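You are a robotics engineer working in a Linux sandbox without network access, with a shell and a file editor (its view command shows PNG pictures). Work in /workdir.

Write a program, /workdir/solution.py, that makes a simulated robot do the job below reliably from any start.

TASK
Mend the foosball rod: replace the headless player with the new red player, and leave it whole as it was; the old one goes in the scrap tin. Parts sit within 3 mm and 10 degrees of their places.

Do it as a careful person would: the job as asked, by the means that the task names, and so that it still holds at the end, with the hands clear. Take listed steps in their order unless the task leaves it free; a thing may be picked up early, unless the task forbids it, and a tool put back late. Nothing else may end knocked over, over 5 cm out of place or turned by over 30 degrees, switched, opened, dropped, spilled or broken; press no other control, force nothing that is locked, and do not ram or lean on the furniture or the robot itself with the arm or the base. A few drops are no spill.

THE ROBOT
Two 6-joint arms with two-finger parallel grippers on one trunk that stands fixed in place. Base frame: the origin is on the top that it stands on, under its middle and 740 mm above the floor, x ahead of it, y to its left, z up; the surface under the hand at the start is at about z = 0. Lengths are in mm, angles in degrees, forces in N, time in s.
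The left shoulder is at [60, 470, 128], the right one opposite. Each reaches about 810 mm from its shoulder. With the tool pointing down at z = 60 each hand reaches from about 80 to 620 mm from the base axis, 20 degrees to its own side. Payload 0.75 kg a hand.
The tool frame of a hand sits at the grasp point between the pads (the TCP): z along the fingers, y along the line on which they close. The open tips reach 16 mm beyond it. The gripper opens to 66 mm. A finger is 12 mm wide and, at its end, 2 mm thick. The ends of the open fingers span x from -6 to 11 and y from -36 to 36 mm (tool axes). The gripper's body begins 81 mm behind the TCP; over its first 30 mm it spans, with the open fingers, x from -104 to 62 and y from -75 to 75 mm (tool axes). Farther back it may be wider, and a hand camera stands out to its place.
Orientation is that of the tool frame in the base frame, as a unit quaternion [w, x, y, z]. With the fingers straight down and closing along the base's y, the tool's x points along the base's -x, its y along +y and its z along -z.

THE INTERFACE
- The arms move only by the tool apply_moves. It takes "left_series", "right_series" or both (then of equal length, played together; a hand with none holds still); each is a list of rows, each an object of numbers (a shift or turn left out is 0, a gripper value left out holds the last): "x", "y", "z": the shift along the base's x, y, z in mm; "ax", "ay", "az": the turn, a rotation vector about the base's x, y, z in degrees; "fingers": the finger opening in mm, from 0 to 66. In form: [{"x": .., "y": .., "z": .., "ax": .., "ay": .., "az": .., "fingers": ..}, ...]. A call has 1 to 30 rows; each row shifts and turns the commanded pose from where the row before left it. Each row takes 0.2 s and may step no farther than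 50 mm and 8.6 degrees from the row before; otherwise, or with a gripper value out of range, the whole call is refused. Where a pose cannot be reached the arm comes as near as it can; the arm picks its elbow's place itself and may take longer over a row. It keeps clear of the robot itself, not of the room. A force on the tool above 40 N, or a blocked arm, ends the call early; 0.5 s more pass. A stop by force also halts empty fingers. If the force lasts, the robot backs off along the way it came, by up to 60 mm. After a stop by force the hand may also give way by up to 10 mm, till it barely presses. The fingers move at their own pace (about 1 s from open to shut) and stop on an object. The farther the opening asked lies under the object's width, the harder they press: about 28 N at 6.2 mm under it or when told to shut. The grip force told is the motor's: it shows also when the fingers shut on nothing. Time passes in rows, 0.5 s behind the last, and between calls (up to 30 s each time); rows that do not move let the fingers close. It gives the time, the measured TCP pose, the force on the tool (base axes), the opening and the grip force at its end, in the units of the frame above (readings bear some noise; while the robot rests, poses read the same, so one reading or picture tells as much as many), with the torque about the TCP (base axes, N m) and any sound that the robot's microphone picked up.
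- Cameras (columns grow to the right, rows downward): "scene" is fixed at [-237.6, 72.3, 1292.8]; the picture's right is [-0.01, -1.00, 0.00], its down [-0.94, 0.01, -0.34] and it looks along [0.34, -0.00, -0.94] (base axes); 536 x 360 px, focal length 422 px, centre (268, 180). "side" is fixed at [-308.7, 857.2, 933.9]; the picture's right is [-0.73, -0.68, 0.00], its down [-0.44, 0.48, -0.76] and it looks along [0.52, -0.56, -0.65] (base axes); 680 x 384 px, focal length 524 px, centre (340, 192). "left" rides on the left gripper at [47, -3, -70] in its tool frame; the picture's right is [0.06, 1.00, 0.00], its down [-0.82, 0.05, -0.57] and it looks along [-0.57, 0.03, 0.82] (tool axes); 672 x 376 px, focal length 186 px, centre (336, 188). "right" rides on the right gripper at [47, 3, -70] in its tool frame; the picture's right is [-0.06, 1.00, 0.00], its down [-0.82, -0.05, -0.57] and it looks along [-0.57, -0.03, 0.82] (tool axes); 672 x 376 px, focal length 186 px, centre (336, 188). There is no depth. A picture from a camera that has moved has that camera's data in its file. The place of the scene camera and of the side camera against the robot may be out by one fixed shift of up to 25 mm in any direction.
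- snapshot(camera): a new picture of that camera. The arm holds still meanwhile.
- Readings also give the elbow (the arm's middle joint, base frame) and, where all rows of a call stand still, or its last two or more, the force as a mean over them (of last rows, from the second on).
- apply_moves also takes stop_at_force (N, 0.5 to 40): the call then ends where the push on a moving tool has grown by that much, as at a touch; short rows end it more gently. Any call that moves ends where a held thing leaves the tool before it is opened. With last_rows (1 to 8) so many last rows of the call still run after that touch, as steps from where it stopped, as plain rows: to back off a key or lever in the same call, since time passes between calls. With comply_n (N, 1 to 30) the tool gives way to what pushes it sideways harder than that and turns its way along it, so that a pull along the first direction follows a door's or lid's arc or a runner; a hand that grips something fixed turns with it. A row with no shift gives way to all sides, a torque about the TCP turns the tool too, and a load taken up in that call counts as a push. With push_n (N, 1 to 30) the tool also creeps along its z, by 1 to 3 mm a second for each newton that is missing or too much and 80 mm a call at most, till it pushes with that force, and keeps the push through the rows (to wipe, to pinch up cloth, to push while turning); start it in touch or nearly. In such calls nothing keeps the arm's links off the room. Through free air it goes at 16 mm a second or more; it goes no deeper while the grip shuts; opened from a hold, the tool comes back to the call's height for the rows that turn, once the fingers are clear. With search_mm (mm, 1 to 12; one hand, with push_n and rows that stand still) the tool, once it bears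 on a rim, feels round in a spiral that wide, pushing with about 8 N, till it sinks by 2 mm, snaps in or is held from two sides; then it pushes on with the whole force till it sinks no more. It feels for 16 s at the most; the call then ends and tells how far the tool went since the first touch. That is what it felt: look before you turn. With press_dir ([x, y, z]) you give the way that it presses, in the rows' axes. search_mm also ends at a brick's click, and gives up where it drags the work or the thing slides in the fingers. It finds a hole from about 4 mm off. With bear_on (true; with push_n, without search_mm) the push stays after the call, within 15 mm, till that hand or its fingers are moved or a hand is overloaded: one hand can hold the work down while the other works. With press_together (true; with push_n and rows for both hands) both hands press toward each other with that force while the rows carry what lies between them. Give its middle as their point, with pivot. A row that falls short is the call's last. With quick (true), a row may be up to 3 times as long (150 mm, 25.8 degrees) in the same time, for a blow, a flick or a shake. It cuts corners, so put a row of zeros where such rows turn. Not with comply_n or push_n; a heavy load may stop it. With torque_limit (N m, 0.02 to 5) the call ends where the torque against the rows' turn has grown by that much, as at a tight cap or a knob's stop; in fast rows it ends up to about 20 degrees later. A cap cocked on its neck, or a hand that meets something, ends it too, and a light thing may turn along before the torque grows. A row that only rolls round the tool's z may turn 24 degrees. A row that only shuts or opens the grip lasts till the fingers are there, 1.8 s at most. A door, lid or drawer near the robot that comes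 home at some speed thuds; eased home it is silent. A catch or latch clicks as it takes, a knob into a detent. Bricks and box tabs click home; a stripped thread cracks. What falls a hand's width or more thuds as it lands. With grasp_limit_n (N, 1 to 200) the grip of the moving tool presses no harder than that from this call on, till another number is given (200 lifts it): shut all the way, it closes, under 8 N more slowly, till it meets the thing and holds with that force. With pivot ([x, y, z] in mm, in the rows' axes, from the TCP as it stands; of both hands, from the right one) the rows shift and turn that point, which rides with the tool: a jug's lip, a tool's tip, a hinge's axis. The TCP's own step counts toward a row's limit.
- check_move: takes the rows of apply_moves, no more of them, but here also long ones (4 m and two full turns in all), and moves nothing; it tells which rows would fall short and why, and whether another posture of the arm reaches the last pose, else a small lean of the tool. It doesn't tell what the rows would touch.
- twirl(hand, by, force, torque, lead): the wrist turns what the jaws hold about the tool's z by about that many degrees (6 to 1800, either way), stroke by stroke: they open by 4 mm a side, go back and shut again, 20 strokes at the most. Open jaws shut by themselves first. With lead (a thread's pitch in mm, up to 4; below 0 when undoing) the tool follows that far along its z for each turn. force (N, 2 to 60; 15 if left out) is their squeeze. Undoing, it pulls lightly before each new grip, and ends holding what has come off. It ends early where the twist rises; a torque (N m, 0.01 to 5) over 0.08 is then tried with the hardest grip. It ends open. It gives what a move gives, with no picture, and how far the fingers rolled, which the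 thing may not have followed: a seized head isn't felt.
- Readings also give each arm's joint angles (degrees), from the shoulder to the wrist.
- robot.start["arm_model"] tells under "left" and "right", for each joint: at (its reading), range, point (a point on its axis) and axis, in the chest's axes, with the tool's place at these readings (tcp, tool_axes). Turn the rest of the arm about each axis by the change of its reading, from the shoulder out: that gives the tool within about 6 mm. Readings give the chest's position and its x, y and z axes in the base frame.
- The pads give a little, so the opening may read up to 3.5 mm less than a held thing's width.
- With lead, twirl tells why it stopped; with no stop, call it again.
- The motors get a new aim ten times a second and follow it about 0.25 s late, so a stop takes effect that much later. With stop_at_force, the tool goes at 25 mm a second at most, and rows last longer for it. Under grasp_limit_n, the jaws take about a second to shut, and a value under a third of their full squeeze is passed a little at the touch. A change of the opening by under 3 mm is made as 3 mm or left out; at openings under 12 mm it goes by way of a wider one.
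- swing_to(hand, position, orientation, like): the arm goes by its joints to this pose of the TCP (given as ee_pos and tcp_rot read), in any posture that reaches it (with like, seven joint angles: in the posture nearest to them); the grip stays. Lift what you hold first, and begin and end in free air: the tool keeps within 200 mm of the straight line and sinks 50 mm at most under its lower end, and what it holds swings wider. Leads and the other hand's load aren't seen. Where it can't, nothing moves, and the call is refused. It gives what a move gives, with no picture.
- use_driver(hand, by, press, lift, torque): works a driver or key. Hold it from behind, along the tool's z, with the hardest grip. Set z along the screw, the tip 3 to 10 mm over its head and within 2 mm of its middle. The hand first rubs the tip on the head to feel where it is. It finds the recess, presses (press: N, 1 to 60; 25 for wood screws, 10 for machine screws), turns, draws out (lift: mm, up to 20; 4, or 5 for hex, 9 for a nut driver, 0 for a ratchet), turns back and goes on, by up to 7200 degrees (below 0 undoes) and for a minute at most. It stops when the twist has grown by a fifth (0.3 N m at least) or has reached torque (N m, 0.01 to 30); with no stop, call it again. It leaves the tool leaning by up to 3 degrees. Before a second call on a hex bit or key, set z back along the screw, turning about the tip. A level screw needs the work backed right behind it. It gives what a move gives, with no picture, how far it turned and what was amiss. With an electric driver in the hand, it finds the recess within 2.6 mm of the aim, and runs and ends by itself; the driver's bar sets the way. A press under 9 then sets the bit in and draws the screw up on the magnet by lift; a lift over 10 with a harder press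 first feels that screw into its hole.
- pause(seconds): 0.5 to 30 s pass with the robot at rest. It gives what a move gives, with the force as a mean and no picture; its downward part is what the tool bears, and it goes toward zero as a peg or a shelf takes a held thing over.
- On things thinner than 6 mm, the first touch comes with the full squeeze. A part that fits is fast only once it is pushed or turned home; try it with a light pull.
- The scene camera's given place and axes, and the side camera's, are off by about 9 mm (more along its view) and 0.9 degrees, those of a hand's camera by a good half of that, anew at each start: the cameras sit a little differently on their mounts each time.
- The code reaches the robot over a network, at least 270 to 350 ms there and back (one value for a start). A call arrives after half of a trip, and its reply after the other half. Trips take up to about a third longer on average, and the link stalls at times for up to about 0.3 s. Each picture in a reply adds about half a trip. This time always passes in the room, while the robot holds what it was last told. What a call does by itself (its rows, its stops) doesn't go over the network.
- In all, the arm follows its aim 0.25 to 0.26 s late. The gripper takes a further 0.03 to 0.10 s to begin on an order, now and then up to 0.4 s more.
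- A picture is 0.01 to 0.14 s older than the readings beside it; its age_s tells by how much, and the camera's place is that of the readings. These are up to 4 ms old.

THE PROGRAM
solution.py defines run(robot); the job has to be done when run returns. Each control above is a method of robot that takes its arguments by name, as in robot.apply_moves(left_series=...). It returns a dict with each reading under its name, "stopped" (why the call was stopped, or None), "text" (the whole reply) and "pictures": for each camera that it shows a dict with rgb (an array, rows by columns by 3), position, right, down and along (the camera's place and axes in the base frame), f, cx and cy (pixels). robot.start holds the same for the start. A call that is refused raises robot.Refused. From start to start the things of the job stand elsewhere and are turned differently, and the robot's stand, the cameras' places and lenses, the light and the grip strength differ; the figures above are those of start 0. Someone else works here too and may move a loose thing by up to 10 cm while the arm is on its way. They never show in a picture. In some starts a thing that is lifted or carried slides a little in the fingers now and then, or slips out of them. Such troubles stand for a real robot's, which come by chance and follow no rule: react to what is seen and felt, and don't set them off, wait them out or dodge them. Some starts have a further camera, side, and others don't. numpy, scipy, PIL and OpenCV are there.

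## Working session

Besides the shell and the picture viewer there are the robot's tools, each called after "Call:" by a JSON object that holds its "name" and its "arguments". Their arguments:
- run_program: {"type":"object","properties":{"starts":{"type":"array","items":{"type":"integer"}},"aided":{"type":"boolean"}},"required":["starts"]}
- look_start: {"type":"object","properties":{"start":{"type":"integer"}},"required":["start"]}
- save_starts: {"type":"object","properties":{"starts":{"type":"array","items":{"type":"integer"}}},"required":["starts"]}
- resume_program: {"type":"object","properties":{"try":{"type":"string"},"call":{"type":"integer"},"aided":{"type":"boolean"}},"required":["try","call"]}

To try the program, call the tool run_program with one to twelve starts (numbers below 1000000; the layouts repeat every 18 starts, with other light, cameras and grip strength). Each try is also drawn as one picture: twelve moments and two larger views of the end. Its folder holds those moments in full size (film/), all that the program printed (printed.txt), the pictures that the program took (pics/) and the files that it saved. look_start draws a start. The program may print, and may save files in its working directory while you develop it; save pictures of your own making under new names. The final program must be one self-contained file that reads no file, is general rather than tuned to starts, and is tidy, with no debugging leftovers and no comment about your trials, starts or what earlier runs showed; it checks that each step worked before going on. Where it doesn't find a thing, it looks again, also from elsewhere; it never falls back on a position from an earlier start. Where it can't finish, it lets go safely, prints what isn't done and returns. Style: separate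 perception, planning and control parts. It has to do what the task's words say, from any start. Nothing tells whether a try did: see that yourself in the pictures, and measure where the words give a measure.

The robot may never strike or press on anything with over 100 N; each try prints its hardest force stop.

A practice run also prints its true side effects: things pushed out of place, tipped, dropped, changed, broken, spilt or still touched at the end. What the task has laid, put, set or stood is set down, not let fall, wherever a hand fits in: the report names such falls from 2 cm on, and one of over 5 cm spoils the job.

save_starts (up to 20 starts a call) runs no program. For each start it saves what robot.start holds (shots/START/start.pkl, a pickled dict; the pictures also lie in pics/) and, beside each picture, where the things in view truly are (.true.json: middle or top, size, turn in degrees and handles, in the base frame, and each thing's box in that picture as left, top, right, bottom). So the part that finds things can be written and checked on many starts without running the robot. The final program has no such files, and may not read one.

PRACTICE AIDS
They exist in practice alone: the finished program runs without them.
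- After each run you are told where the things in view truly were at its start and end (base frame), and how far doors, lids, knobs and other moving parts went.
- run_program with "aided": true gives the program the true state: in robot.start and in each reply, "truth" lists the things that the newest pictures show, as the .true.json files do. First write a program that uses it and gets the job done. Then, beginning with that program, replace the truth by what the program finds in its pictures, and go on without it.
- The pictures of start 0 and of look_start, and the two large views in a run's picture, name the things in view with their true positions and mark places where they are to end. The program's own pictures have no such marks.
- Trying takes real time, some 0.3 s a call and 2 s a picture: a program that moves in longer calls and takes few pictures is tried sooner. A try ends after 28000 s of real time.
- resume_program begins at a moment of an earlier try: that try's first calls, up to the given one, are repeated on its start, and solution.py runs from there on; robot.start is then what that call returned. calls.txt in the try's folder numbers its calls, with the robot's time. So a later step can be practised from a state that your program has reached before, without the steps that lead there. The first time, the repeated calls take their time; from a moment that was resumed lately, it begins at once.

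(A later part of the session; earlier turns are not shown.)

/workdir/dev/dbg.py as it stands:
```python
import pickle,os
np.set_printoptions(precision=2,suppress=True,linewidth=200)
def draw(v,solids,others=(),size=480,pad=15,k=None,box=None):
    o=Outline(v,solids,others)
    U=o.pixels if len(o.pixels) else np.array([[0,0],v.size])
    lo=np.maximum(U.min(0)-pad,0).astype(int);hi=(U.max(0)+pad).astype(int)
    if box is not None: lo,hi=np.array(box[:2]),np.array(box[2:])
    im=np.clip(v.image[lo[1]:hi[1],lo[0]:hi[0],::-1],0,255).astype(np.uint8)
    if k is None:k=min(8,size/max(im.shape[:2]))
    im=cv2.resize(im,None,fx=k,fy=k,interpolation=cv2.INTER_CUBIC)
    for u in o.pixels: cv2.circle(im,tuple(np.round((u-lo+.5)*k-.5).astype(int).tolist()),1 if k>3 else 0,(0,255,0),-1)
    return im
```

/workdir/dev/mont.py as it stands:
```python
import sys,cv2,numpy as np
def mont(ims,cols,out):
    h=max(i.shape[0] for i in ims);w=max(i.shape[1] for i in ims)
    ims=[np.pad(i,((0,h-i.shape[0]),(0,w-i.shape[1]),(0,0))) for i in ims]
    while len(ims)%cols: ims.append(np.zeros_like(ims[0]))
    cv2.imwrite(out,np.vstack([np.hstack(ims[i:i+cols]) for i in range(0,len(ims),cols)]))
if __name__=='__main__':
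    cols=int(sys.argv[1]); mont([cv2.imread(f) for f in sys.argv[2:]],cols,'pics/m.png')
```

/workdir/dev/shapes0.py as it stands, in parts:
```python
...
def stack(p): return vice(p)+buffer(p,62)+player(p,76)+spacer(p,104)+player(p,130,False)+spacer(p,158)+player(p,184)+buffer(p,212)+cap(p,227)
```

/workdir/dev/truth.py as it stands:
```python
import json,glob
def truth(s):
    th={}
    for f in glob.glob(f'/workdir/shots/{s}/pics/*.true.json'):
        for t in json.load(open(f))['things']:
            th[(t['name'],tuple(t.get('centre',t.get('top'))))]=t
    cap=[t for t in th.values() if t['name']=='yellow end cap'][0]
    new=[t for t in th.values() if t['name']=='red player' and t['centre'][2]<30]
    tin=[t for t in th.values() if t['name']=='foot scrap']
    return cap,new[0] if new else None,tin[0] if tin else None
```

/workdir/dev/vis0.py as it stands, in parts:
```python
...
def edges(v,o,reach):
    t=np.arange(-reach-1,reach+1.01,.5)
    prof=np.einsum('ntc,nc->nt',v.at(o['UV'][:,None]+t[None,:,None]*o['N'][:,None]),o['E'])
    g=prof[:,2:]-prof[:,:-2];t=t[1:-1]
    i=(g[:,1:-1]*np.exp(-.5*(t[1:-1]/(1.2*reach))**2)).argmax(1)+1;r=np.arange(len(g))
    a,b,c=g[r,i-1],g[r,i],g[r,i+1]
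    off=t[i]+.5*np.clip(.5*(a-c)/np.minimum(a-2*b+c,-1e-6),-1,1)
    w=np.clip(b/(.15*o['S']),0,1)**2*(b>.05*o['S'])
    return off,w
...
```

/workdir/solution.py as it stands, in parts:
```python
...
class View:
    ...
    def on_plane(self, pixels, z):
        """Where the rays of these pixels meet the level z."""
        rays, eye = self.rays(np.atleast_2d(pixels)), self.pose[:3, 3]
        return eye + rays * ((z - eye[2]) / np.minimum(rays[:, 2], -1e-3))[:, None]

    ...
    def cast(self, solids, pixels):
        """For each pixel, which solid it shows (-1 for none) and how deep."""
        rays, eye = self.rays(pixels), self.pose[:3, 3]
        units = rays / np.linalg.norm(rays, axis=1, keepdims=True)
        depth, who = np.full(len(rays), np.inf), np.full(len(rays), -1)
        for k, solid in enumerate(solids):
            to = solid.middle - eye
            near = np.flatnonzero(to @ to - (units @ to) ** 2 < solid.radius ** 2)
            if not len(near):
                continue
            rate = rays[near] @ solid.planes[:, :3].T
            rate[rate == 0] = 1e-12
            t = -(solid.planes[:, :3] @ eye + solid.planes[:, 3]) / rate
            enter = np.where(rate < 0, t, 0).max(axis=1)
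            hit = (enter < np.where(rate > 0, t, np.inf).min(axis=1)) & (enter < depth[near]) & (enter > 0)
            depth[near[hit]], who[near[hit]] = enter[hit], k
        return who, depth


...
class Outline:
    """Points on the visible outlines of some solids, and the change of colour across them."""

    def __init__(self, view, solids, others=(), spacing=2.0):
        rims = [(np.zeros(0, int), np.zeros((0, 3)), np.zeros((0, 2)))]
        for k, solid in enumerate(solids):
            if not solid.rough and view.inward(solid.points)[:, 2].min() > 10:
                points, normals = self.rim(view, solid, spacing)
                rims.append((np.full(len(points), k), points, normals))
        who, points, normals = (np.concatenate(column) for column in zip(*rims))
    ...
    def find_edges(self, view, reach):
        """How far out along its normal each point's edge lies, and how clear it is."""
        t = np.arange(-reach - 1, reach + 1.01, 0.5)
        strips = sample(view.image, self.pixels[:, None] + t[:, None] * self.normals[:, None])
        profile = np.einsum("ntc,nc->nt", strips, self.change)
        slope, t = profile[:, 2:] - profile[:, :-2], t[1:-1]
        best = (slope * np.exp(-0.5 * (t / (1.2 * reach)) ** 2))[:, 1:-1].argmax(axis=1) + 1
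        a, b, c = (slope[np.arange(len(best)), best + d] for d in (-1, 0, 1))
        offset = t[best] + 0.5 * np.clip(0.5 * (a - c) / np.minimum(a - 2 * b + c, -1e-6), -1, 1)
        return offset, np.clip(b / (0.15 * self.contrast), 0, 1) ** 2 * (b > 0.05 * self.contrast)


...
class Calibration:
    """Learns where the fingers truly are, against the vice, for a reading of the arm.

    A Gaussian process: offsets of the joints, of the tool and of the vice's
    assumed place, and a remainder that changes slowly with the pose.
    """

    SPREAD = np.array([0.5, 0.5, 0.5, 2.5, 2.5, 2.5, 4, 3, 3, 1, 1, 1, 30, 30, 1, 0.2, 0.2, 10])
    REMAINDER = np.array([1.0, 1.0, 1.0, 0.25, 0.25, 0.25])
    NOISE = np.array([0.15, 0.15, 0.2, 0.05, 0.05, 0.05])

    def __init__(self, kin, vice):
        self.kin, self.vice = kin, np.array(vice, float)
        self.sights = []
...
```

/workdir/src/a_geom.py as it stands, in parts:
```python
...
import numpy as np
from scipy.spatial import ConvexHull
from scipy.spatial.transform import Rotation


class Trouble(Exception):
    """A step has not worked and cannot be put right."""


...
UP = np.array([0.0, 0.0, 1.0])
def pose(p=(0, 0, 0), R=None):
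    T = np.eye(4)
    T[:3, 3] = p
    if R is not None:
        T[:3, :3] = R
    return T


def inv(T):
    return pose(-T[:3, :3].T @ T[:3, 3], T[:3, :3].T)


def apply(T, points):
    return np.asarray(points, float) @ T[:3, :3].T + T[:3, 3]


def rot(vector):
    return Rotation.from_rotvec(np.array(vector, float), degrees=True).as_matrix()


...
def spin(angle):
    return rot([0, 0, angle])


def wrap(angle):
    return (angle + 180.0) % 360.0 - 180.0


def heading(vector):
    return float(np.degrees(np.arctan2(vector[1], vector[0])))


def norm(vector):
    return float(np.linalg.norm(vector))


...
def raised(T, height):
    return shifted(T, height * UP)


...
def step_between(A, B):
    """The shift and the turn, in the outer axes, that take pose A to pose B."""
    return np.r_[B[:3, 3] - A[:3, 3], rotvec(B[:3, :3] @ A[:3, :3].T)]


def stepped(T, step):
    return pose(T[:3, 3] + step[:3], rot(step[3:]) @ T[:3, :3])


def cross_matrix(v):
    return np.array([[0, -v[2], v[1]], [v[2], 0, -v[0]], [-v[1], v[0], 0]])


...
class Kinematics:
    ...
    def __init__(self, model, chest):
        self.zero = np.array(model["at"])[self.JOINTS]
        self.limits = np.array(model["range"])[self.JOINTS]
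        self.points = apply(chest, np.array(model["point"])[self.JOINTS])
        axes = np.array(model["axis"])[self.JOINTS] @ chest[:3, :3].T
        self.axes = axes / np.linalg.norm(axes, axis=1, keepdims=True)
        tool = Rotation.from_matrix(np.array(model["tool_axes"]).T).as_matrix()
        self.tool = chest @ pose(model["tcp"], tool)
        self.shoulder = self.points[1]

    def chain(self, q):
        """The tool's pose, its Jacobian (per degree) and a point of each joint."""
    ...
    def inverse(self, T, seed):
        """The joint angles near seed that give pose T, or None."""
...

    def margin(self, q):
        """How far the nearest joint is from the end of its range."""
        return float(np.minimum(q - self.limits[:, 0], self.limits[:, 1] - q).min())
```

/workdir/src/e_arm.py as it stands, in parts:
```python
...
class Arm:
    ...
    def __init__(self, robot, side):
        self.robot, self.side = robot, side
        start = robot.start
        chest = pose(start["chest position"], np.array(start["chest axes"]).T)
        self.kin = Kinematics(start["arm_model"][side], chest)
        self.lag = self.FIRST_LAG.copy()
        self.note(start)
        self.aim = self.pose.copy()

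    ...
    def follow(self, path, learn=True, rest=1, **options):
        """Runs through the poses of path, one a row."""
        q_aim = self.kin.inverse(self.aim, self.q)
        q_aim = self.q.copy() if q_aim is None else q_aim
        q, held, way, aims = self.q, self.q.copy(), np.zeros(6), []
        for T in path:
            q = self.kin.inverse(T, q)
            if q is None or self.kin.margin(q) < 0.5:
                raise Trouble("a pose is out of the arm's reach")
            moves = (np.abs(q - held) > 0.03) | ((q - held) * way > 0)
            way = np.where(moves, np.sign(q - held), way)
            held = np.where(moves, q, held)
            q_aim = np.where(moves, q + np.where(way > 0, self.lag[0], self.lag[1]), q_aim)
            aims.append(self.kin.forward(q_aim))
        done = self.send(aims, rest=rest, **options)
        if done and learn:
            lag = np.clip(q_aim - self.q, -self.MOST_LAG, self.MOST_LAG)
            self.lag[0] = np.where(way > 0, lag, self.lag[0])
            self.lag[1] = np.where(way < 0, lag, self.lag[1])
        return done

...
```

```bash
cd /workdir && df -h . | tail -1 && cp -r src src_old && python3 - <<'E'
import re
s=open('src/a_geom.py').read()
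s=s.replace('''from scipy.spatial import ConvexHull
''','''from scipy.sparse.csgraph import dijkstra
from scipy.spatial import ConvexHull
''')
s=s.replace('''class Trouble(Exception):
    """A step has not worked and cannot be put right."""
''','''class Setback(Exception):
    """A step has not worked, and may be tried again."""


class Trouble(Exception):
    """The job cannot be finished."""


RANDOM = np.random.default_rng(0)
''')
s=s.replace('''        self.shoulder = self.points[1]
''','''        self.shoulder, elbow, wrist = self.points[[1, 2, 4]]
        self.wrist = apply(inv(self.tool), wrist)
        self.reach = 0.98 * (norm(elbow - self.shoulder) + norm(wrist - elbow))
''')
s=s.replace('''    def margin(self, q):''','''    def solve(self, T):
        """The joint angles for pose T with the elbow up, well within their ranges, or None."""
        out = apply(T, self.wrist) - self.shoulder
        if norm(out) > self.reach:
            return None
        roll = wrap(heading(T[:3, 1]) - 90 - heading(out))
        q = self.inverse(T, [-heading(out), 0, 80, 0, 90, roll])
        return q if q is not None and self.margin(q) > 6 and q[4] > 8 else None

    def margin(self, q):''')
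s=s.replace('''def cross_matrix(v):''','''def motion_about(frame, step):
    """The motion that shifts and turns frame by a step in its own axes."""
    return frame @ pose(step[:3], rot(step[3:])) @ inv(frame)


def cross_matrix(v):''')
open('src/a_geom.py','w').write(s)
E
cat > src/b_shapes.py <<'E'


# ======================================================================
# Shapes
# ======================================================================

COLOURS = {"wood": (175, 135, 85), "red": (165, 46, 36), "white": (205, 195, 175), "black": (42, 38, 35),
           "yellow": (195, 160, 32), "blue": (50, 85, 120), "steel": (190, 185, 180), "grey": (62, 60, 58),
           "skin": (200, 145, 100), "handle": (130, 90, 45), "mirror": (125, 120, 112), "tin": (140, 135, 125)}


class Solid:
    """A convex piece of one colour. A rough one only hides what lies behind it."""

    def __init__(self, points, colour, rough=False, planes=None):
        self.points, self.colour, self.rough = np.asarray(points, float), colour, rough
        if planes is None:
            planes = np.unique(ConvexHull(self.points).equations.round(5), axis=0)
        self.planes = planes
        self.middle = self.points.mean(axis=0)
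        self.radius = np.linalg.norm(self.points - self.middle, axis=1).max()

    def moved(self, T):
        normals = self.planes[:, :3] @ T[:3, :3].T
        planes = np.c_[normals, self.planes[:, 3] - normals @ T[:3, 3]]
        return Solid(apply(T, self.points), self.colour, self.rough, planes)

    def skin(self, spacing):
        """Points on and just under the surface."""
        low, high = self.points.min(axis=0), self.points.max(axis=0)
        grid = lattice(*(np.linspace(a, b, int((b - a) / spacing) + 2) for a, b in zip(low, high)))
        outside = (grid @ self.planes[:, :3].T + self.planes[:, 3]).max(axis=1)
        return grid[(outside < 1.5) & (outside > -spacing / 2)]


def lattice(*axes):
    return np.stack(np.meshgrid(*axes, indexing="ij"), axis=-1).reshape(-1, len(axes)).astype(float)


def placed(solids, T):
    return [solid.moved(T) for solid in solids]


def skin(solids, spacing=8.0):
    return np.vstack([solid.skin(spacing) for solid in solids])


def block(low, high, colour, rounding=0.0, rough=False):
    low, high = np.array(low, float), np.array(high, float)
    signs = lattice((-1, 1), (-1, 1), (-1, 1))
    ways = (signs[1:] + 1) / 2
    ways /= np.linalg.norm(ways, axis=1, keepdims=True)
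    corner = (high - low) / 2 - rounding + rounding * ways
    return Solid(np.unique(((low + high) / 2 + signs[:, None] * corner).reshape(-1, 3), axis=0), colour, rough)


def turned(profile, colour, at=(0, 0, 0), sides=24, rough=False):
    """A solid of revolution about z, from (radius, z) pairs."""
    a = np.arange(sides) * 2 * np.pi / sides
    rings = [np.c_[r * np.cos(a), r * np.sin(a), np.full(sides, z)] for r, z in profile]
    return Solid(np.vstack(rings) + at, colour, rough)


def dome(middle, radius, start, colour):
    """The part of a ball that lies beyond latitude start, its pole towards x."""
    angles = np.radians(np.linspace(start, 90, 7))
    ball = turned(zip(radius * np.cos(angles), radius * np.sin(angles)), colour, sides=16)
    return ball.moved(pose(middle, rot([0, 90, 0])))


TIP = 16.0  # how far the fingers reach beyond the tool's point
WEDGE = np.array([(4.95, 0, TIP), (4.95, 1.5, TIP), (-4.95, 0, TIP), (-4.95, 1.5, TIP), (13.2, 19.6, -25),
                  (-26.8, 6.06, -45), (14, 6.06, -45), (-8, 19.6, -25), (0, 30, -45)])
KNUCKLE = np.array([(11, 14, -10), (14, 50, -22), (22, 50, -40), (22, 6, -35), (-26, 5.5, -42), (-17, 50, -30),
                    (-10, 14, -10), (-35, 7, -70), (-25, 60, -70), (25, 60, -60), (25, 7, -60)])
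FINGERS = {side: [Solid(WEDGE * [1, side, 1], "black"), Solid(KNUCKLE * [1, side, 1], "black", rough=True)]
           for side in (-1, 1)}


def fingers_at(gap):
    return [solid.moved(pose([0, side * gap / 2, 0])) for side in (-1, 1) for solid in FINGERS[side]]


def figure(head):
    """A player: its bore is the z axis, its underside z = 0, its head towards x."""
    solids = [block((-14, -9.3, 0), (10.8, 9.3, 28), "red", 1),
              block((-28, -7.4, 4), (-12, 7.4, 24), "white", 2.5),
              block((-49, -4.85, 8.55), (-26, 4.85, 19.45), "red", 2),
              block((-57, -6.75, 0.2), (-47.3, 6.75, 27.8), "black", 1.5)]
    if head:
        solids += [dome((22.8, 0, 14), 9.1, -90, "skin"), dome((22.8, 0, 14), 9.4, 19.7, "black")]
    return solids


def mouth(radius, z, colour="black", rough=False):
    """The opening of a round bore."""
    return turned([(radius, z - 0.05), (radius, z + 0.05)], colour, rough=rough)


class Kind:
    """One sort of part. The first solid is its body, with the bore along z.

    tip is the height on it at which the fingers end, and topples are the
    turns that take it from upright to the other ways in which it can lie.
    """

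    def __init__(self, solids, tip, topples):
        self.solids, self.tip, self.colour = solids, tip, solids[0].colour
        length, self.width, self.height = np.ptp(solids[0].points, axis=0)
        self.round = length < self.width + 1
        self.skin = skin(solids)
        self.corners = np.vstack([solid.points for solid in solids])
        self.middle = np.array([0, 0, self.height / 2])
        self.rests = [self.resting(rot(turn)) for turn in [(0, 0, 0), *topples]]

    def resting(self, R):
        """Its pose when it is turned by R and touches z = 0, its middle over the origin."""
        T = pose(-R @ self.middle, R)
        return raised(T, -apply(T, self.corners)[:, 2].min())


PLAYER = Kind(figure(True), 13.0, [(90, 0, 0)])
HEADLESS = Kind(figure(False), 11.0, [(90, 0, 0)])
SPACER = Kind([turned([(9.1, 0), (9.1, 26)], "white"), mouth(6.5, 26, rough=True), mouth(6.5, 0, rough=True)],
              8.0, [(0, 90, 0)])
BUFFER = Kind([turned([(12.35, 0), (12.35, 14)], "black"), mouth(6.2, 14, rough=True), mouth(6.2, 0, rough=True)],
              4.0, [(0, 90, 0)])
CAP = Kind([turned([(10.35, 0), (10.35, 18.6), (7.6, 22)], "yellow"), mouth(5.7, 0)],
           6.0, [(0, 90, 0), (0, 180, 0)])

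# The rod's axis is z, the table is z = 0 and the players' heads point towards x.
ROD_TOP = 240.5
VICE = [block((-59.6, -44.5, 0), (59.6, 44.5, 7.35), "grey"),
        *(turned([(6.1, 0), (3.7, 2)], "steel", (x, y, 7.35), 12) for x in (-47.2, 47.2) for y in (-32, 32)),
        *(block((x - 9.3, -21.7, 7.35), (x + 9.3, 21.7, 39.6), "blue", 2) for x in (-20.3, 20.3)),
        turned([(14, 7), (14, 55), (10, 62)], "handle", rough=True),
        block((-4, -4, 62), (4, 4, ROD_TOP), "mirror", rough=True)]
STACK = [("lower buffer", BUFFER, 62.0), ("lowest player", PLAYER, 76.0), ("lower spacer", SPACER, 104.0),
         ("headless player", HEADLESS, 130.0), ("upper spacer", SPACER, 158.0), ("top player", PLAYER, 184.0),
         ("upper buffer", BUFFER, 212.0), ("end cap", CAP, 227.0)]
WHOLE_ROD = VICE + [solid for _, kind, seat in STACK for solid in placed(kind.solids, pose(seat * UP))]

TIN_SIZE, TIN_FLOOR = np.array([150.0, 110.0, 28.0]), 4.0
TIN = [block(TIN_SIZE * [-0.5, -0.5, 0], TIN_SIZE * [0.5, 0.5, 1], "tin", 6)]
E
cat > src/c_vision.py <<'E'


# ======================================================================
# Perception
# ======================================================================

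class View:
    """A picture, with its colours balanced on the table, and the pose of its camera."""

    # For each label: its darkest and brightest shade, and how closely it keeps its hue.
    LABELS = {"wood": (0.42, 1.6, 1.5), "red": (0.33, 1.6, 1), "white": (0.45, 1.7, 1),
              "black": (0.1, 1.9, 1), "yellow": (0.4, 1.5, 1), "blue": (0.45, 2.0, 1)}
    PASSES_FOR = {"steel": ["white"], "grey": ["black"], "skin": ["wood"], "tin": ["white", "black", "blue"]}

    def __init__(self, picture):
        axes = np.c_[picture["right"], picture["down"], picture["along"]]
        self.pose = pose(picture["position"], Rotation.from_matrix(axes).as_matrix())
        self.focal = picture["f"]
        self.centre = np.array([picture["cx"] - 0.5, picture["cy"] - 0.5])
        self.image = cv2.GaussianBlur(picture["rgb"].astype(np.float32), (0, 0), 0.6)
        self.size = np.array(self.image.shape[1::-1])
        self.labels, self.masks = None, {}
        self.balance()

    def balance(self):
        pixels = lattice(np.arange(4, self.size[0], 8), np.arange(4, self.size[1], 8))
        spots, colours = self.on_plane(pixels, 0), self.image[tuple(pixels.astype(int).T[::-1])]
        table = ((np.abs(spots[:, :2] - [250, 0]) < [300, 550]).all(axis=1)
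                 & (colours[:, 0] > 1.2 * colours[:, 2]) & (colours[:, 1] > 60))
        if table.sum() > 30:
            self.image *= COLOURS["wood"] / np.median(colours[table], axis=0)

    def mask(self, colour):
        """1 where the picture shows this colour, else 0."""
        if self.labels is None:
            misses = []
            for name, (darkest, brightest, strictness) in self.LABELS.items():
                rgb = np.float32(COLOURS[name])
                shade = np.clip(self.image @ rgb / (rgb @ rgb), darkest, brightest)
                misses.append(strictness * np.linalg.norm(self.image - shade[..., None] * rgb, axis=-1))
            self.labels = np.argmin(misses, axis=0)
        if colour not in self.masks:
            wanted = [list(self.LABELS).index(name) for name in self.PASSES_FOR.get(colour, [colour])]
            self.masks[colour] = np.isin(self.labels, wanted).astype(np.float32)
        return self.masks[colour]

    def inward(self, points):
        return (np.asarray(points, float) - self.pose[:3, 3]) @ self.pose[:3, :3]

    def project(self, points):
        P = self.inward(points)
        return P[..., :2] / np.maximum(P[..., 2:], 1.0) * self.focal + self.centre

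    def rays(self, pixels):
        return np.c_[(pixels - self.centre) / self.focal, np.ones(len(pixels))] @ self.pose[:3, :3].T

    def on_plane(self, pixels, z):
        """Where the rays of these pixels meet the level z."""
        rays, eye = self.rays(np.atleast_2d(pixels)), self.pose[:3, 3]
        return eye + rays * (abs(z - eye[2]) / np.maximum(-rays[:, 2], 1e-3))[:, None]

    def inside(self, pixels, border=3):
        return ((pixels > border) & (pixels < self.size - 1 - border)).all(axis=-1)

    def cast(self, solids, pixels):
        """For each pixel, which solid it shows (-1 for none) and how deep."""
        rays, eye = self.rays(pixels), self.pose[:3, 3]
        units = rays / np.linalg.norm(rays, axis=1, keepdims=True)
        depth, who = np.full(len(rays), np.inf), np.full(len(rays), -1)
        for k, solid in enumerate(solids):
            to = solid.middle - eye
            near = np.flatnonzero(to @ to - (units @ to) ** 2 < solid.radius ** 2)
            if not len(near):
                continue
            rate = rays[near] @ solid.planes[:, :3].T
            rate[rate == 0] = 1e-12
            t = -(solid.planes[:, :3] @ eye + solid.planes[:, 3]) / rate
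            enter = np.where(rate < 0, t, 0).max(axis=1)
            hit = (enter < np.where(rate > 0, t, np.inf).min(axis=1)) & (enter < depth[near]) & (enter > 0)
            depth[near[hit]], who[near[hit]] = enter[hit], k
        return who, depth

    def shows(self, points, solids):
        """Which of the points are in the picture and not hidden by the solids."""
        pixels, depth = self.project(points), self.inward(points)[:, 2]
        return self.inside(pixels) & (depth > 10) & (self.cast(solids, pixels)[1] > depth)

    def blobs(self, colour, z, least, most, others=()):
        """The places, at height z, of patches of a colour between these areas, largest first."""
        mask = self.mask(colour).astype(np.uint8)
        if others:
            rows, columns = np.nonzero(mask)
            known = self.cast(others, np.c_[columns, rows])[0] >= 0
            mask[rows[known], columns[known]] = 0
            mask = cv2.morphologyEx(mask, cv2.MORPH_OPEN, np.ones((2, 2), np.uint8))
        _, _, stats, middles = cv2.connectedComponentsWithStats(mask)
        if len(stats) < 2:
            return np.zeros((0, 3))
        spots, counts = self.on_plane(middles[1:], z), stats[1:, cv2.CC_STAT_AREA]
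        depth, distance = self.inward(spots)[:, 2], np.linalg.norm(spots - self.pose[:3, 3], axis=1)
        areas = counts * depth ** 3 / distance / self.focal ** 2
        fits = (counts > 3) & (areas > least) & (areas < most) & (np.abs(spots[:, :2] - [250, 0]) < [450, 750]).all(1)
        return spots[fits][np.argsort(-areas[fits])]


def sample(image, pixels, border=cv2.BORDER_REPLICATE):
    pixels = np.clip(pixels, -9999, 9999).astype(np.float32)
    return cv2.remap(image, pixels[..., 0], pixels[..., 1], cv2.INTER_LINEAR, borderMode=border)


class Sketch:
    """The coloured points that a body shows to a camera, and a ring of table round it."""

    def __init__(self, view, solids, others=()):
        self.view, self.groups, self.shown = view, [], 0.0
        corners = np.vstack([solid.points for solid in solids])
        if view.inward(corners)[:, 2].min() < 10:
            return
        low, high = view.project(corners).min(axis=0), view.project(corners).max(axis=0)
        pitch = max(np.sqrt(np.prod(high - low)) / 30, 0.7)
        axes = [np.arange(a - 5 * pitch, b + 5 * pitch, pitch) for a, b in zip(low, high)]
        pixels = lattice(*axes)
        who, depth = view.cast(solids, pixels)
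        body = who >= 0
        cover = view.cast(others, pixels)[1]
        seen = body & view.inside(pixels, 0) & (cover > depth)
        if seen.sum() < 6:
            return
        self.shown = seen.sum() / body.sum()

        away = cv2.distanceTransform(np.uint8(~body).reshape(len(axes[0]), -1), cv2.DIST_L2, 3).ravel()
        ring = (away > 1.2) & (away < 4.6) & view.inside(pixels, 0) & np.isinf(cover)
        points = view.pose[:3, 3] + view.rays(pixels) * np.where(body, depth, depth[seen].mean())[:, None]
        colours = np.array(["" if solid.rough else solid.colour for solid in solids])[who]
        for colour in sorted(set(colours[seen]) - {""}):
            self.groups.append((colour, points[seen & (colours == colour)]))
        self.weights = np.sqrt([len(group) for _, group in self.groups])
        self.weights /= self.weights.sum()
        self.ring = points[ring]

    def agreement(self, motions):
        """How well body and ring match the picture after each of these motions."""
        def share(colour, points):
            moved = points @ motions[:, :3, :3].transpose(0, 2, 1) + motions[:, None, :3, 3]
            return sample(self.view.mask(colour), self.view.project(moved), cv2.BORDER_CONSTANT).mean(axis=1)

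        if not self.groups:
            return np.zeros((2, len(motions)))
        body = self.weights @ [share(*group) for group in self.groups]
        return np.array([body, share("wood", self.ring) if len(self.ring) > 5 else body])

    def scores(self, motions):
        body, ring = self.agreement(motions)
        return body * (0.4 + 0.6 * ring)

    def score(self):
        return float(self.scores(np.eye(4)[None])[0])

    def slide(self, frame, spread, rounds=6):
        """The motion, within about spread along and about frame's axes, that scores best."""
        mean, width, count = np.zeros(6), np.array(spread, float), 120
        for _ in range(rounds):
            steps = mean + width * RANDOM.standard_normal((count, 6))
            moves = np.tile(np.eye(4), (count, 1, 1))
            moves[:, :3, :3], moves[:, :3, 3] = rot(steps[:, 3:]), steps[:, :3]
            scores = self.scores(frame @ moves @ inv(frame)) - 0.004 * ((steps / spread) ** 2).sum(axis=1)
            best = steps[np.argsort(-scores)[:12]]
            mean, width = best.mean(axis=0), 0.25 * width + 0.8 * best.std(axis=0)
        return motion_about(frame, mean)


class Outline:
    """Points on the visible outlines of some solids, and the change of colour across them."""

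    def __init__(self, view, solids, others=(), spacing=2.0):
        rims = [(np.zeros(0, int), np.zeros((0, 3)), np.zeros((0, 2)))]
        for k, solid in enumerate(solids):
            if not solid.rough and view.inward(solid.points)[:, 2].min() > 10:
                points, normals = self.rim(view, solid, spacing)
                rims.append((np.full(len(points), k), points, normals))
        who, points, normals = (np.concatenate(column) for column in zip(*rims))
        pixels = view.project(points)
        seen = view.inside(pixels)
        who, points, normals, pixels = who[seen], points[seen], normals[seen], pixels[seen]

        scene = [*solids, *others]
        hits, depths = view.cast(scene, np.vstack([pixels + d * normals for d in (-1.5, -0.1, 1.5)]))
        (within, at, beyond), depth = hits.reshape(3, -1), depths.reshape(3, -1)[2]
        names = np.array([solid.colour for solid in scene] + ["wood"])
        colours = np.array([COLOURS[name] for name in names], float)
        change, contrast = self.telling_apart(colours[who], colours[beyond])
        seen = ((within == who) & (at == who) & (depth > view.inward(points)[:, 2] - 1)
                & (contrast > 35) & (names[beyond] != "mirror"))
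        self.points, self.normals, self.pixels = points[seen], normals[seen], pixels[seen]
        self.change, self.contrast = change[seen], contrast[seen]

    @staticmethod
    def telling_apart(inner, outer):
        """The way through colour space from inner to outer: by hue, which shadows keep, unless one is dark."""
        a, b = (np.linalg.norm(rgb, axis=1, keepdims=True) for rgb in (inner, outer))
        change = np.where(np.minimum(a, b) < 120, outer - inner, outer / b - inner / a)
        change /= np.linalg.norm(change, axis=1, keepdims=True) + 1e-9
        return change, (change * (outer - inner)).sum(axis=1)

    @staticmethod
    def rim(view, solid, spacing):
        pixels, depth = view.project(solid.points), view.inward(solid.points)[:, 2]
        i = cv2.convexHull(pixels.astype(np.float32), returnPoints=False)[:, 0]
        j = np.roll(i, -1)
        sides = pixels[j] - pixels[i]
        lengths = np.linalg.norm(sides, axis=1) + 1e-9
        ends = np.r_[0, np.cumsum(lengths)]
        marks = np.arange(spacing / 2, ends[-1], spacing)
        side = np.searchsorted(ends, marks) - 1
        i, j, part = i[side], j[side], (marks - ends[side]) / lengths[side]
        part = (part * depth[i] / (part * depth[i] + (1 - part) * depth[j]))[:, None]
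        normals = np.c_[sides[side, 1], -sides[side, 0]] / lengths[side, None]
        return solid.points[i] * (1 - part) + solid.points[j] * part, normals

    def find_edges(self, view, reach):
        """How far out along its normal each point's edge lies, and how clear it is."""
        t = np.arange(-reach - 1, reach + 1.01, 0.5)
        strips = sample(view.image, self.pixels[:, None] + t[:, None] * self.normals[:, None])
        profile = np.einsum("ntc,nc->nt", strips, self.change)
        slope, t = profile[:, 2:] - profile[:, :-2], t[1:-1]
        best = (slope * np.exp(-0.5 * (t / (1.2 * reach)) ** 2))[:, 1:-1].argmax(axis=1) + 1
        a, b, c = (slope[np.arange(len(best)), best + d] for d in (-1, 0, 1))
        offset = t[best] + 0.5 * np.clip(0.5 * (a - c) / np.minimum(a - 2 * b + c, -1e-6), -1, 1)
        return offset, np.clip(b / (0.12 * self.contrast), 0, 1) ** 2 * (b > 0.04 * self.contrast)


class Fit:
    """Finds the motion that lays the outlines of some solids on the edges in a picture.

    slack says by how much they may be off, along and about the axes of frame;
    quality is the share of their outline that ends on edges.
    """

    def __init__(self, view, solids, frame, slack, others=(), reaches=(6, 4, 3, 2, 2)):
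        self.motion, self.quality, self.count = np.eye(4), 0.0, 0
        self.information = np.zeros((6, 6))
        prior, now = np.diag(1.0 / np.square(np.array(slack, float))), frame
        for reach in reaches:
            outline = Outline(view, placed(solids, self.motion), others)
            self.count = len(outline.points)
            if self.count < 8:
                self.quality = 0.0
                return
            offset, clear = outline.find_edges(view, reach)
            normals, local = outline.normals, apply(inv(now), outline.points)
            goal = (outline.pixels * normals).sum(axis=1) + offset
            for narrowing in range(2, 6):
                points = apply(now, local)
                P = view.inward(points)
                miss = goal - (view.project(points) * normals).sum(axis=1)
                pull = np.c_[normals, -(normals * P[:, :2]).sum(axis=1) / P[:, 2]] * view.focal / P[:, 2:]
                pull = pull @ view.pose[:3, :3].T @ now[:3, :3]
                J = np.c_[pull, np.radians(np.cross(local, pull))]
                weight = clear / (1 + (miss * narrowing / reach) ** 2) / max(1.0, reach / 3) ** 2
                self.information = J.T @ (J * weight[:, None])
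                so_far = step_between(np.eye(4), inv(frame) @ now)
                change = np.linalg.solve(self.information + prior, J.T @ (weight * miss) - prior @ so_far)
                now = now @ pose(change[:3], rot(change[3:]))
            self.motion = now @ inv(frame)
            self.quality = float((clear * (np.abs(miss) < 1.0)).mean())


class Sighting:
    """A body's pose in one picture, found from a guess: by colours if that is rough, then by edges."""

    def __init__(self, view, solids, guess, frame, slack, others=(), spread=None):
        if spread is not None:
            motion = Sketch(view, placed(solids, guess), others).slide(frame, spread)
            guess, frame = motion @ guess, motion @ frame
        fit = Fit(view, placed(solids, guess), frame, slack, others)
        self.pose, self.quality = fit.motion @ guess, fit.quality
        sketch = Sketch(view, placed(solids, self.pose), others)
        self.score, self.shown = sketch.score(), sketch.shown
        self.merit = (self.score + 0.5 * self.quality) / 1.5 if self.shown > 0.45 else 0.0


def best_of(sightings, least):
    best = max(sightings, key=lambda sighting: sighting.merit, default=None)
    return best if best is not None and best.merit > least else None


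def likeliest(view, solids, poses, others=()):
    return max(poses, key=lambda T: Sketch(view, placed(solids, T), others).score())


def spot_stand(view, others=()):
    """The vice with the whole rod, anywhere in a picture whose camera's pose is only roughly known."""
    sightings = []
    for spot in [*view.blobs("yellow", ROD_TOP, 120, 1200, others)[:3], *view.blobs("blue", 30, 80, 4000, others)[:3]]:
        poses = []
        for yaw in range(0, 360, 45):
            T = pose(spot * [1, 1, 0], spin(yaw))
            frame = raised(T, spot[2])
            poses.append(Sketch(view, placed(WHOLE_ROD, T), others).slide(frame, (12, 12, 6, 3, 3, 15), 4) @ T)
        T = likeliest(view, WHOLE_ROD, poses, others)
        sightings.append(Sighting(view, WHOLE_ROD, T, raised(T, 150), (10, 10, 10, 3, 3, 5), others, (4, 4, 5, 2, 2, 5)))
    return best_of(sightings, 0.45)


def spot_tin(view, others=()):
    sightings = []
    for spot in view.blobs("white", 15, 3000, 22000, others)[:4]:
        T = likeliest(view, TIN, [pose(spot * [1, 1, 0], spin(yaw)) for yaw in range(0, 180, 20)], others)
        sightings.append(Sighting(view, TIN, T, T, (8, 8, 1, 0.1, 0.1, 4), others, (15, 15, 1, 0.1, 0.1, 8)))
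    return best_of(sightings, 0.62)


def spot_on_table(view, kind, T, others, rough):
    """A part that lies on the table at about pose T."""
    yaw_slack = 0.01 if kind.round and abs(T[2, 2]) > 0.7 else 8
    spread = (4, 4, 1, 0.01, 0.01, yaw_slack) if rough else None
    return Sighting(view, kind.solids, T, pose(apply(T, kind.middle)), (5, 5, 1, 0.01, 0.01, yaw_slack), others, spread)


def spot_parts(view, kind, others=()):
    """All parts of a kind that lie on the table, in whatever way."""
    found, area = [], kind.width * kind.height
    for spot in view.blobs(kind.colour, kind.height / 2, 0.2 * area, 4 * area, others)[:8]:
        sightings = []
        for rest in kind.rests:
            yaws = [0] if kind.round and abs(rest[2, 2]) > 0.7 else range(0, 360, 20)
            T = likeliest(view, kind.solids, [pose(spot * [1, 1, 0], spin(yaw)) @ rest for yaw in yaws], others)
            sightings.append(spot_on_table(view, kind, T, others, True))
        sightings[0].merit += 0.04
        found.append(best_of(sightings, 0.58))
    return [sighting for sighting in found if sighting]


def fit_mount(view, told, gap):
    """The hand camera's true pose on the hand, from how it sees the fingers, and how well that fits."""
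    view.pose, best = told, None
    for shift in ([0, 0, 0], [6, 0, 0], [-6, 0, 0], [0, 0, 7], [0, 0, -7], [0, 6, 0], [0, -6, 0]):
        fit = Fit(view, placed(fingers_at(gap), pose(shift)), np.eye(4), (15, 15, 15, 0.05, 0.05, 0.05),
                  reaches=(25, 20, 14, 10, 6, 4, 3, 2))
        if best is None or fit.quality > best[1]:
            best = inv(fit.motion @ pose(shift)) @ told, fit.quality
        if best[1] > 0.75:
            break
    return best


class Calibration:
    """Learns where the fingers truly are, against the vice, for a reading of the arm.

    A Gaussian process: offsets of the joints, of the tool and of the vice's
    assumed place, and a remainder that changes slowly with the pose.
    """

    SPREAD = np.array([0.5, 0.5, 0.5, 2.5, 2.5, 2.5, 4, 3, 3, 1, 1, 1, 30, 30, 1, 0.2, 0.2, 10])
    REMAINDER = np.array([1.0, 1.0, 1.0, 0.25, 0.25, 0.25])
    NOISE = np.array([0.15, 0.15, 0.2, 0.05, 0.05, 0.05])

    def __init__(self, kin):
        self.kin, self.vice, self.sights = kin, np.zeros(3), []

    def features(self, read, q):
        tool, world = np.kron(np.eye(2), read[:3, :3]), np.eye(6)
        world[:3, 3:] = -np.radians(cross_matrix(read[:3, 3] - self.vice))
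        place = np.r_[read[:3, 3] / 120.0, read[:3, :3].ravel() / 1.2]
        return np.hstack([self.kin.chain(q)[1], tool, world]) * self.SPREAD, place

    def covariance(self, basis, places):
        near = np.exp(-0.5 * ((places[:, None] - self.places) ** 2).sum(axis=2))
        return basis @ self.basis.T + np.kron(near, np.diag(self.REMAINDER ** 2))

    def learn(self, read, q, true, information):
        noise = np.linalg.inv(information + 1e-4 * np.eye(6)) + np.diag(self.NOISE ** 2)
        self.sights = self.sights[:10] + self.sights[10:][-50:] + [(read, q, true, noise)]
        self.update()

    def update(self):
        bases, places = zip(*(self.features(read, q) for read, q, _, _ in self.sights))
        self.basis, self.places = np.vstack(bases), np.array(places)
        K = self.covariance(self.basis, self.places) + block_diag(*(sight[3] for sight in self.sights))
        self.weights = np.linalg.solve(K, np.concatenate([step_between(s[0], s[2]) for s in self.sights]))

    def recentre(self):
        """Moves the frame onto the robot's own, and returns that motion."""
        x, y, _, _, _, yaw = (self.SPREAD * (self.basis.T @ self.weights))[-6:]
        motion = inv(motion_about(pose(self.vice), np.array([x, y, 0, 0, 0, yaw])))
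        self.vice = apply(motion, self.vice)
        self.sights = [(read, q, motion @ true, noise) for read, q, true, noise in self.sights]
        self.update()
        return motion

    def error(self, read, q):
        if not self.sights:
            return np.zeros(6)
        basis, place = self.features(read, q)
        return self.covariance(basis, place[None]) @ self.weights

    def true(self, read, q):
        return stepped(read, self.error(read, q))

    def reading(self, true, q):
        """The pose and joint angles, near q, that are read when the hand is at pose true."""
        read = true
        for _ in range(3):
            q = self.kin.inverse(read, q)
            if q is None:
                raise Setback("a pose is out of the arm's reach")
            read = stepped(true, -self.error(read, q))
        return read, q
E
sed -i 's/^from scipy.sparse.csgraph/from scipy.linalg import block_diag\nfrom scipy.sparse.csgraph/' src/a_geom.py
cat > dev/load.py <<'E'
import sys,glob,time
sys.path.insert(0,'/workdir/dev')
from mont import mont
from truth import truth
for f in sorted(glob.glob('/workdir/src/[a-y]_*.py'))+['/workdir/dev/dbg.py']:
    exec(compile(open(f).read(),f,'exec'))
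def start(s): return pickle.load(open(f'/workdir/shots/{s}/start.pkl','rb'))
def readpose(st,side='left'): return pose(st[side+'_ee_pos'],Rotation.from_quat(np.roll(st[side+'_tcp_rot'],-1)).as_matrix())
E
cat > dev/t13.py <<'E'
exec(open('/workdir/dev/load.py').read())
ims=[]
for s in range(58):
    st=start(s);v=View(st['pictures']['left']);told=inv(readpose(st))@v.pose
    t=time.time();m,q=fit_mount(v,told,66.);print(s,round(q,2),m[:3,3],m[:3,3]-told[:3,3],round(time.time()-t,2))
    v.pose=m
    ims.append((q,draw(v,fingers_at(66),box=(0,80,672,376),k=.7)))
ims.sort(key=lambda a:a[0])
mont([i for q,i in ims[:12]],3,'pics/m.png')
E
python3 dev/t13.py
```

```text
/dev/vda        252G  1.9G   80G   3% /
0 0.84 [ 46.78  -6.04 -68.17] [-0.24 -3.08  1.36] 0.02
1 1.0 [ 50.13  -4.19 -70.86] [ 3.01 -1.34 -1.13] 0.03
2 1.0 [ 43.19  -0.19 -64.09] [-3.92  2.5   5.43] 0.03
3 0.98 [ 48.57  -6.48 -71.69] [ 1.46 -3.6  -2.05] 0.03
4 1.0 [ 40.73  -2.42 -65.33] [-7.02  0.29  4.4 ] 0.02
5 0.97 [ 49.39  -0.69 -80.56] [  2.34   2.4  -10.83] 0.02
6 0.86 [ 41.28  -5.27 -76.24] [-5.84 -2.39 -6.4 ] 0.02
7 0.87 [ 41.7    1.4  -74.96] [-5.45  3.88 -5.52] 0.02
8 0.92 [ 50.61   1.4  -76.74] [ 3.6   3.82 -7.11] 0.02
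9 0.99 [ 48.14  -5.1  -72.22] [ 0.49 -2.06 -2.9 ] 0.02
10 0.99 [ 53.5    2.77 -78.69] [  8.03   5.26 -11.26] 0.02
11 1.0 [ 45.72  -0.87 -66.29] [-1.29  1.8   3.44] 0.03
12 0.96 [ 35.32  -4.67 -66.45] [-12.19  -2.15   3.18] 0.03
13 0.99 [ 44.97   0.41 -67.63] [-2.15  2.79  1.7 ] 0.03
14 0.97 [ 47.08  -0.69 -67.74] [-0.24  2.23  1.89] 0.03
15 0.94 [ 43.24  -0.3  -68.87] [-4.37  2.67  0.57] 0.03
16 0.97 [ 44.12  -2.08 -67.93] [-3.26  1.01  1.5 ] 0.03
17 1.0 [ 46.44  -2.42 -71.46] [-1.14  0.51 -1.94] 0.03
18 1.0 [ 50.04   1.43 -78.62] [ 2.52  4.12 -9.19] 0.03
19 1.0 [ 46.61  -2.97 -72.32] [-0.9  -0.05 -2.79] 0.03
20 1.0 [ 36.1   -0.47 -58.14] [-11.15   2.42  11.38] 0.03
21 0.91 [ 43.31  -5.7  -74.29] [-3.81 -2.82 -4.45] 0.02
22 1.0 [ 38.57  -5.66 -63.84] [-8.94 -2.95  5.79] 0.02
23 0.99 [ 42.59  -2.4  -60.47] [-4.86  0.59  9.25] 0.02
24 0.95 [ 37.55   1.11 -66.19] [-9.24  4.14  3.64] 0.02
25 0.97 [ 49.51  -6.14 -77.41] [ 2.35 -3.46 -7.67] 0.02
26 0.96 [ 36.55  -2.66 -66.76] [-10.97  -0.24   2.96] 0.03
27 0.99 [ 44.62  -8.92 -75.95] [-2.33 -5.99 -6.63] 0.02
28 0.99 [ 50.03 -10.35 -79.65] [  2.41  -7.93 -10.12] 0.02
29 0.99 [ 43.75  -4.22 -73.46] [-3.51 -1.77 -4.02] 0.02
30 0.97 [ 36.53  -0.71 -67.63] [-10.35   1.91   2.09] 0.02
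31 0.96 [ 45.15  -2.93 -82.66] [ -2.36  -0.25 -13.32] 0.02
32 1.0 [ 47.73  -3.1  -72.48] [ 0.47 -0.32 -2.94] 0.02
33 0.96 [ 49.19  -4.51 -81.44] [  3.39  -1.53 -13.79] 0.03
34 0.97 [ 44.09  -0.69 -71.56] [-3.23  2.24 -1.63] 0.02
35 1.0 [ 50.27  -4.9  -73.99] [ 3.   -2.38 -4.57] 0.02
36 0.99 [ 48.71   1.14 -75.71] [ 1.09  3.72 -6.28] 0.02
37 0.98 [ 47.04  -1.62 -69.44] [0.02 0.76 0.49] 0.02
38 0.99 [ 33.62  -7.76 -59.94] [-13.69  -4.33   9.57] 0.13
39 1.0 [ 39.77  -7.35 -66.24] [-7.54 -4.44  3.39] 0.02
40 0.99 [ 45.26  -4.4  -72.96] [-2.15 -1.58 -3.43] 0.02
41 0.98 [ 46.22  -5.12 -69.56] [-1.45 -2.5  -0.14] 0.02
42 0.99 [ 50.04   0.87 -81.07] [  3.16   3.89 -11.65] 0.02
43 0.98 [ 46.25  -2.37 -68.68] [-0.67  0.65  1.06] 0.02
44 0.99 [ 42.71  -1.29 -70.37] [-4.7   0.93 -0.85] 0.02
45 1.0 [ 41.97  -4.21 -64.29] [-5.35 -1.17  5.42] 0.02
46 0.99 [ 45.78  -1.51 -65.85] [-1.73  1.67  3.68] 0.02
47 0.98 [ 37.3   -3.41 -65.28] [-10.31  -0.93   4.25] 0.02
48 0.97 [ 42.29  -2.93 -76.97] [-5.39 -0.01 -7.15] 0.02
49 1.0 [ 43.57  -0.34 -72.74] [-3.75  2.58 -3.01] 0.02
50 1.0 [ 46.    -2.64 -76.68] [-1.02  0.28 -7.05] 0.02
51 0.95 [ 48.46  -0.67 -71.69] [ 0.98  2.11 -2.26] 0.02
52 0.97 [ 44.48  -3.57 -66.07] [-2.45 -1.    3.86] 0.02
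53 0.94 [ 47.06  -7.26 -67.03] [-0.02 -4.34  2.59] 0.02
54 0.96 [ 41.84  -4.44 -67.54] [-5.08 -1.78  2.19] 0.02
55 0.99 [ 44.98  -3.33 -77.79] [-2.14 -1.04 -8.35] 0.02
56 1.0 [ 44.39  -4.97 -65.95] [-2.76 -1.83  3.57] 0.02
57 0.86 [ 53.2    2.38 -77.25] [ 5.69  5.49 -7.62] 0.02
```

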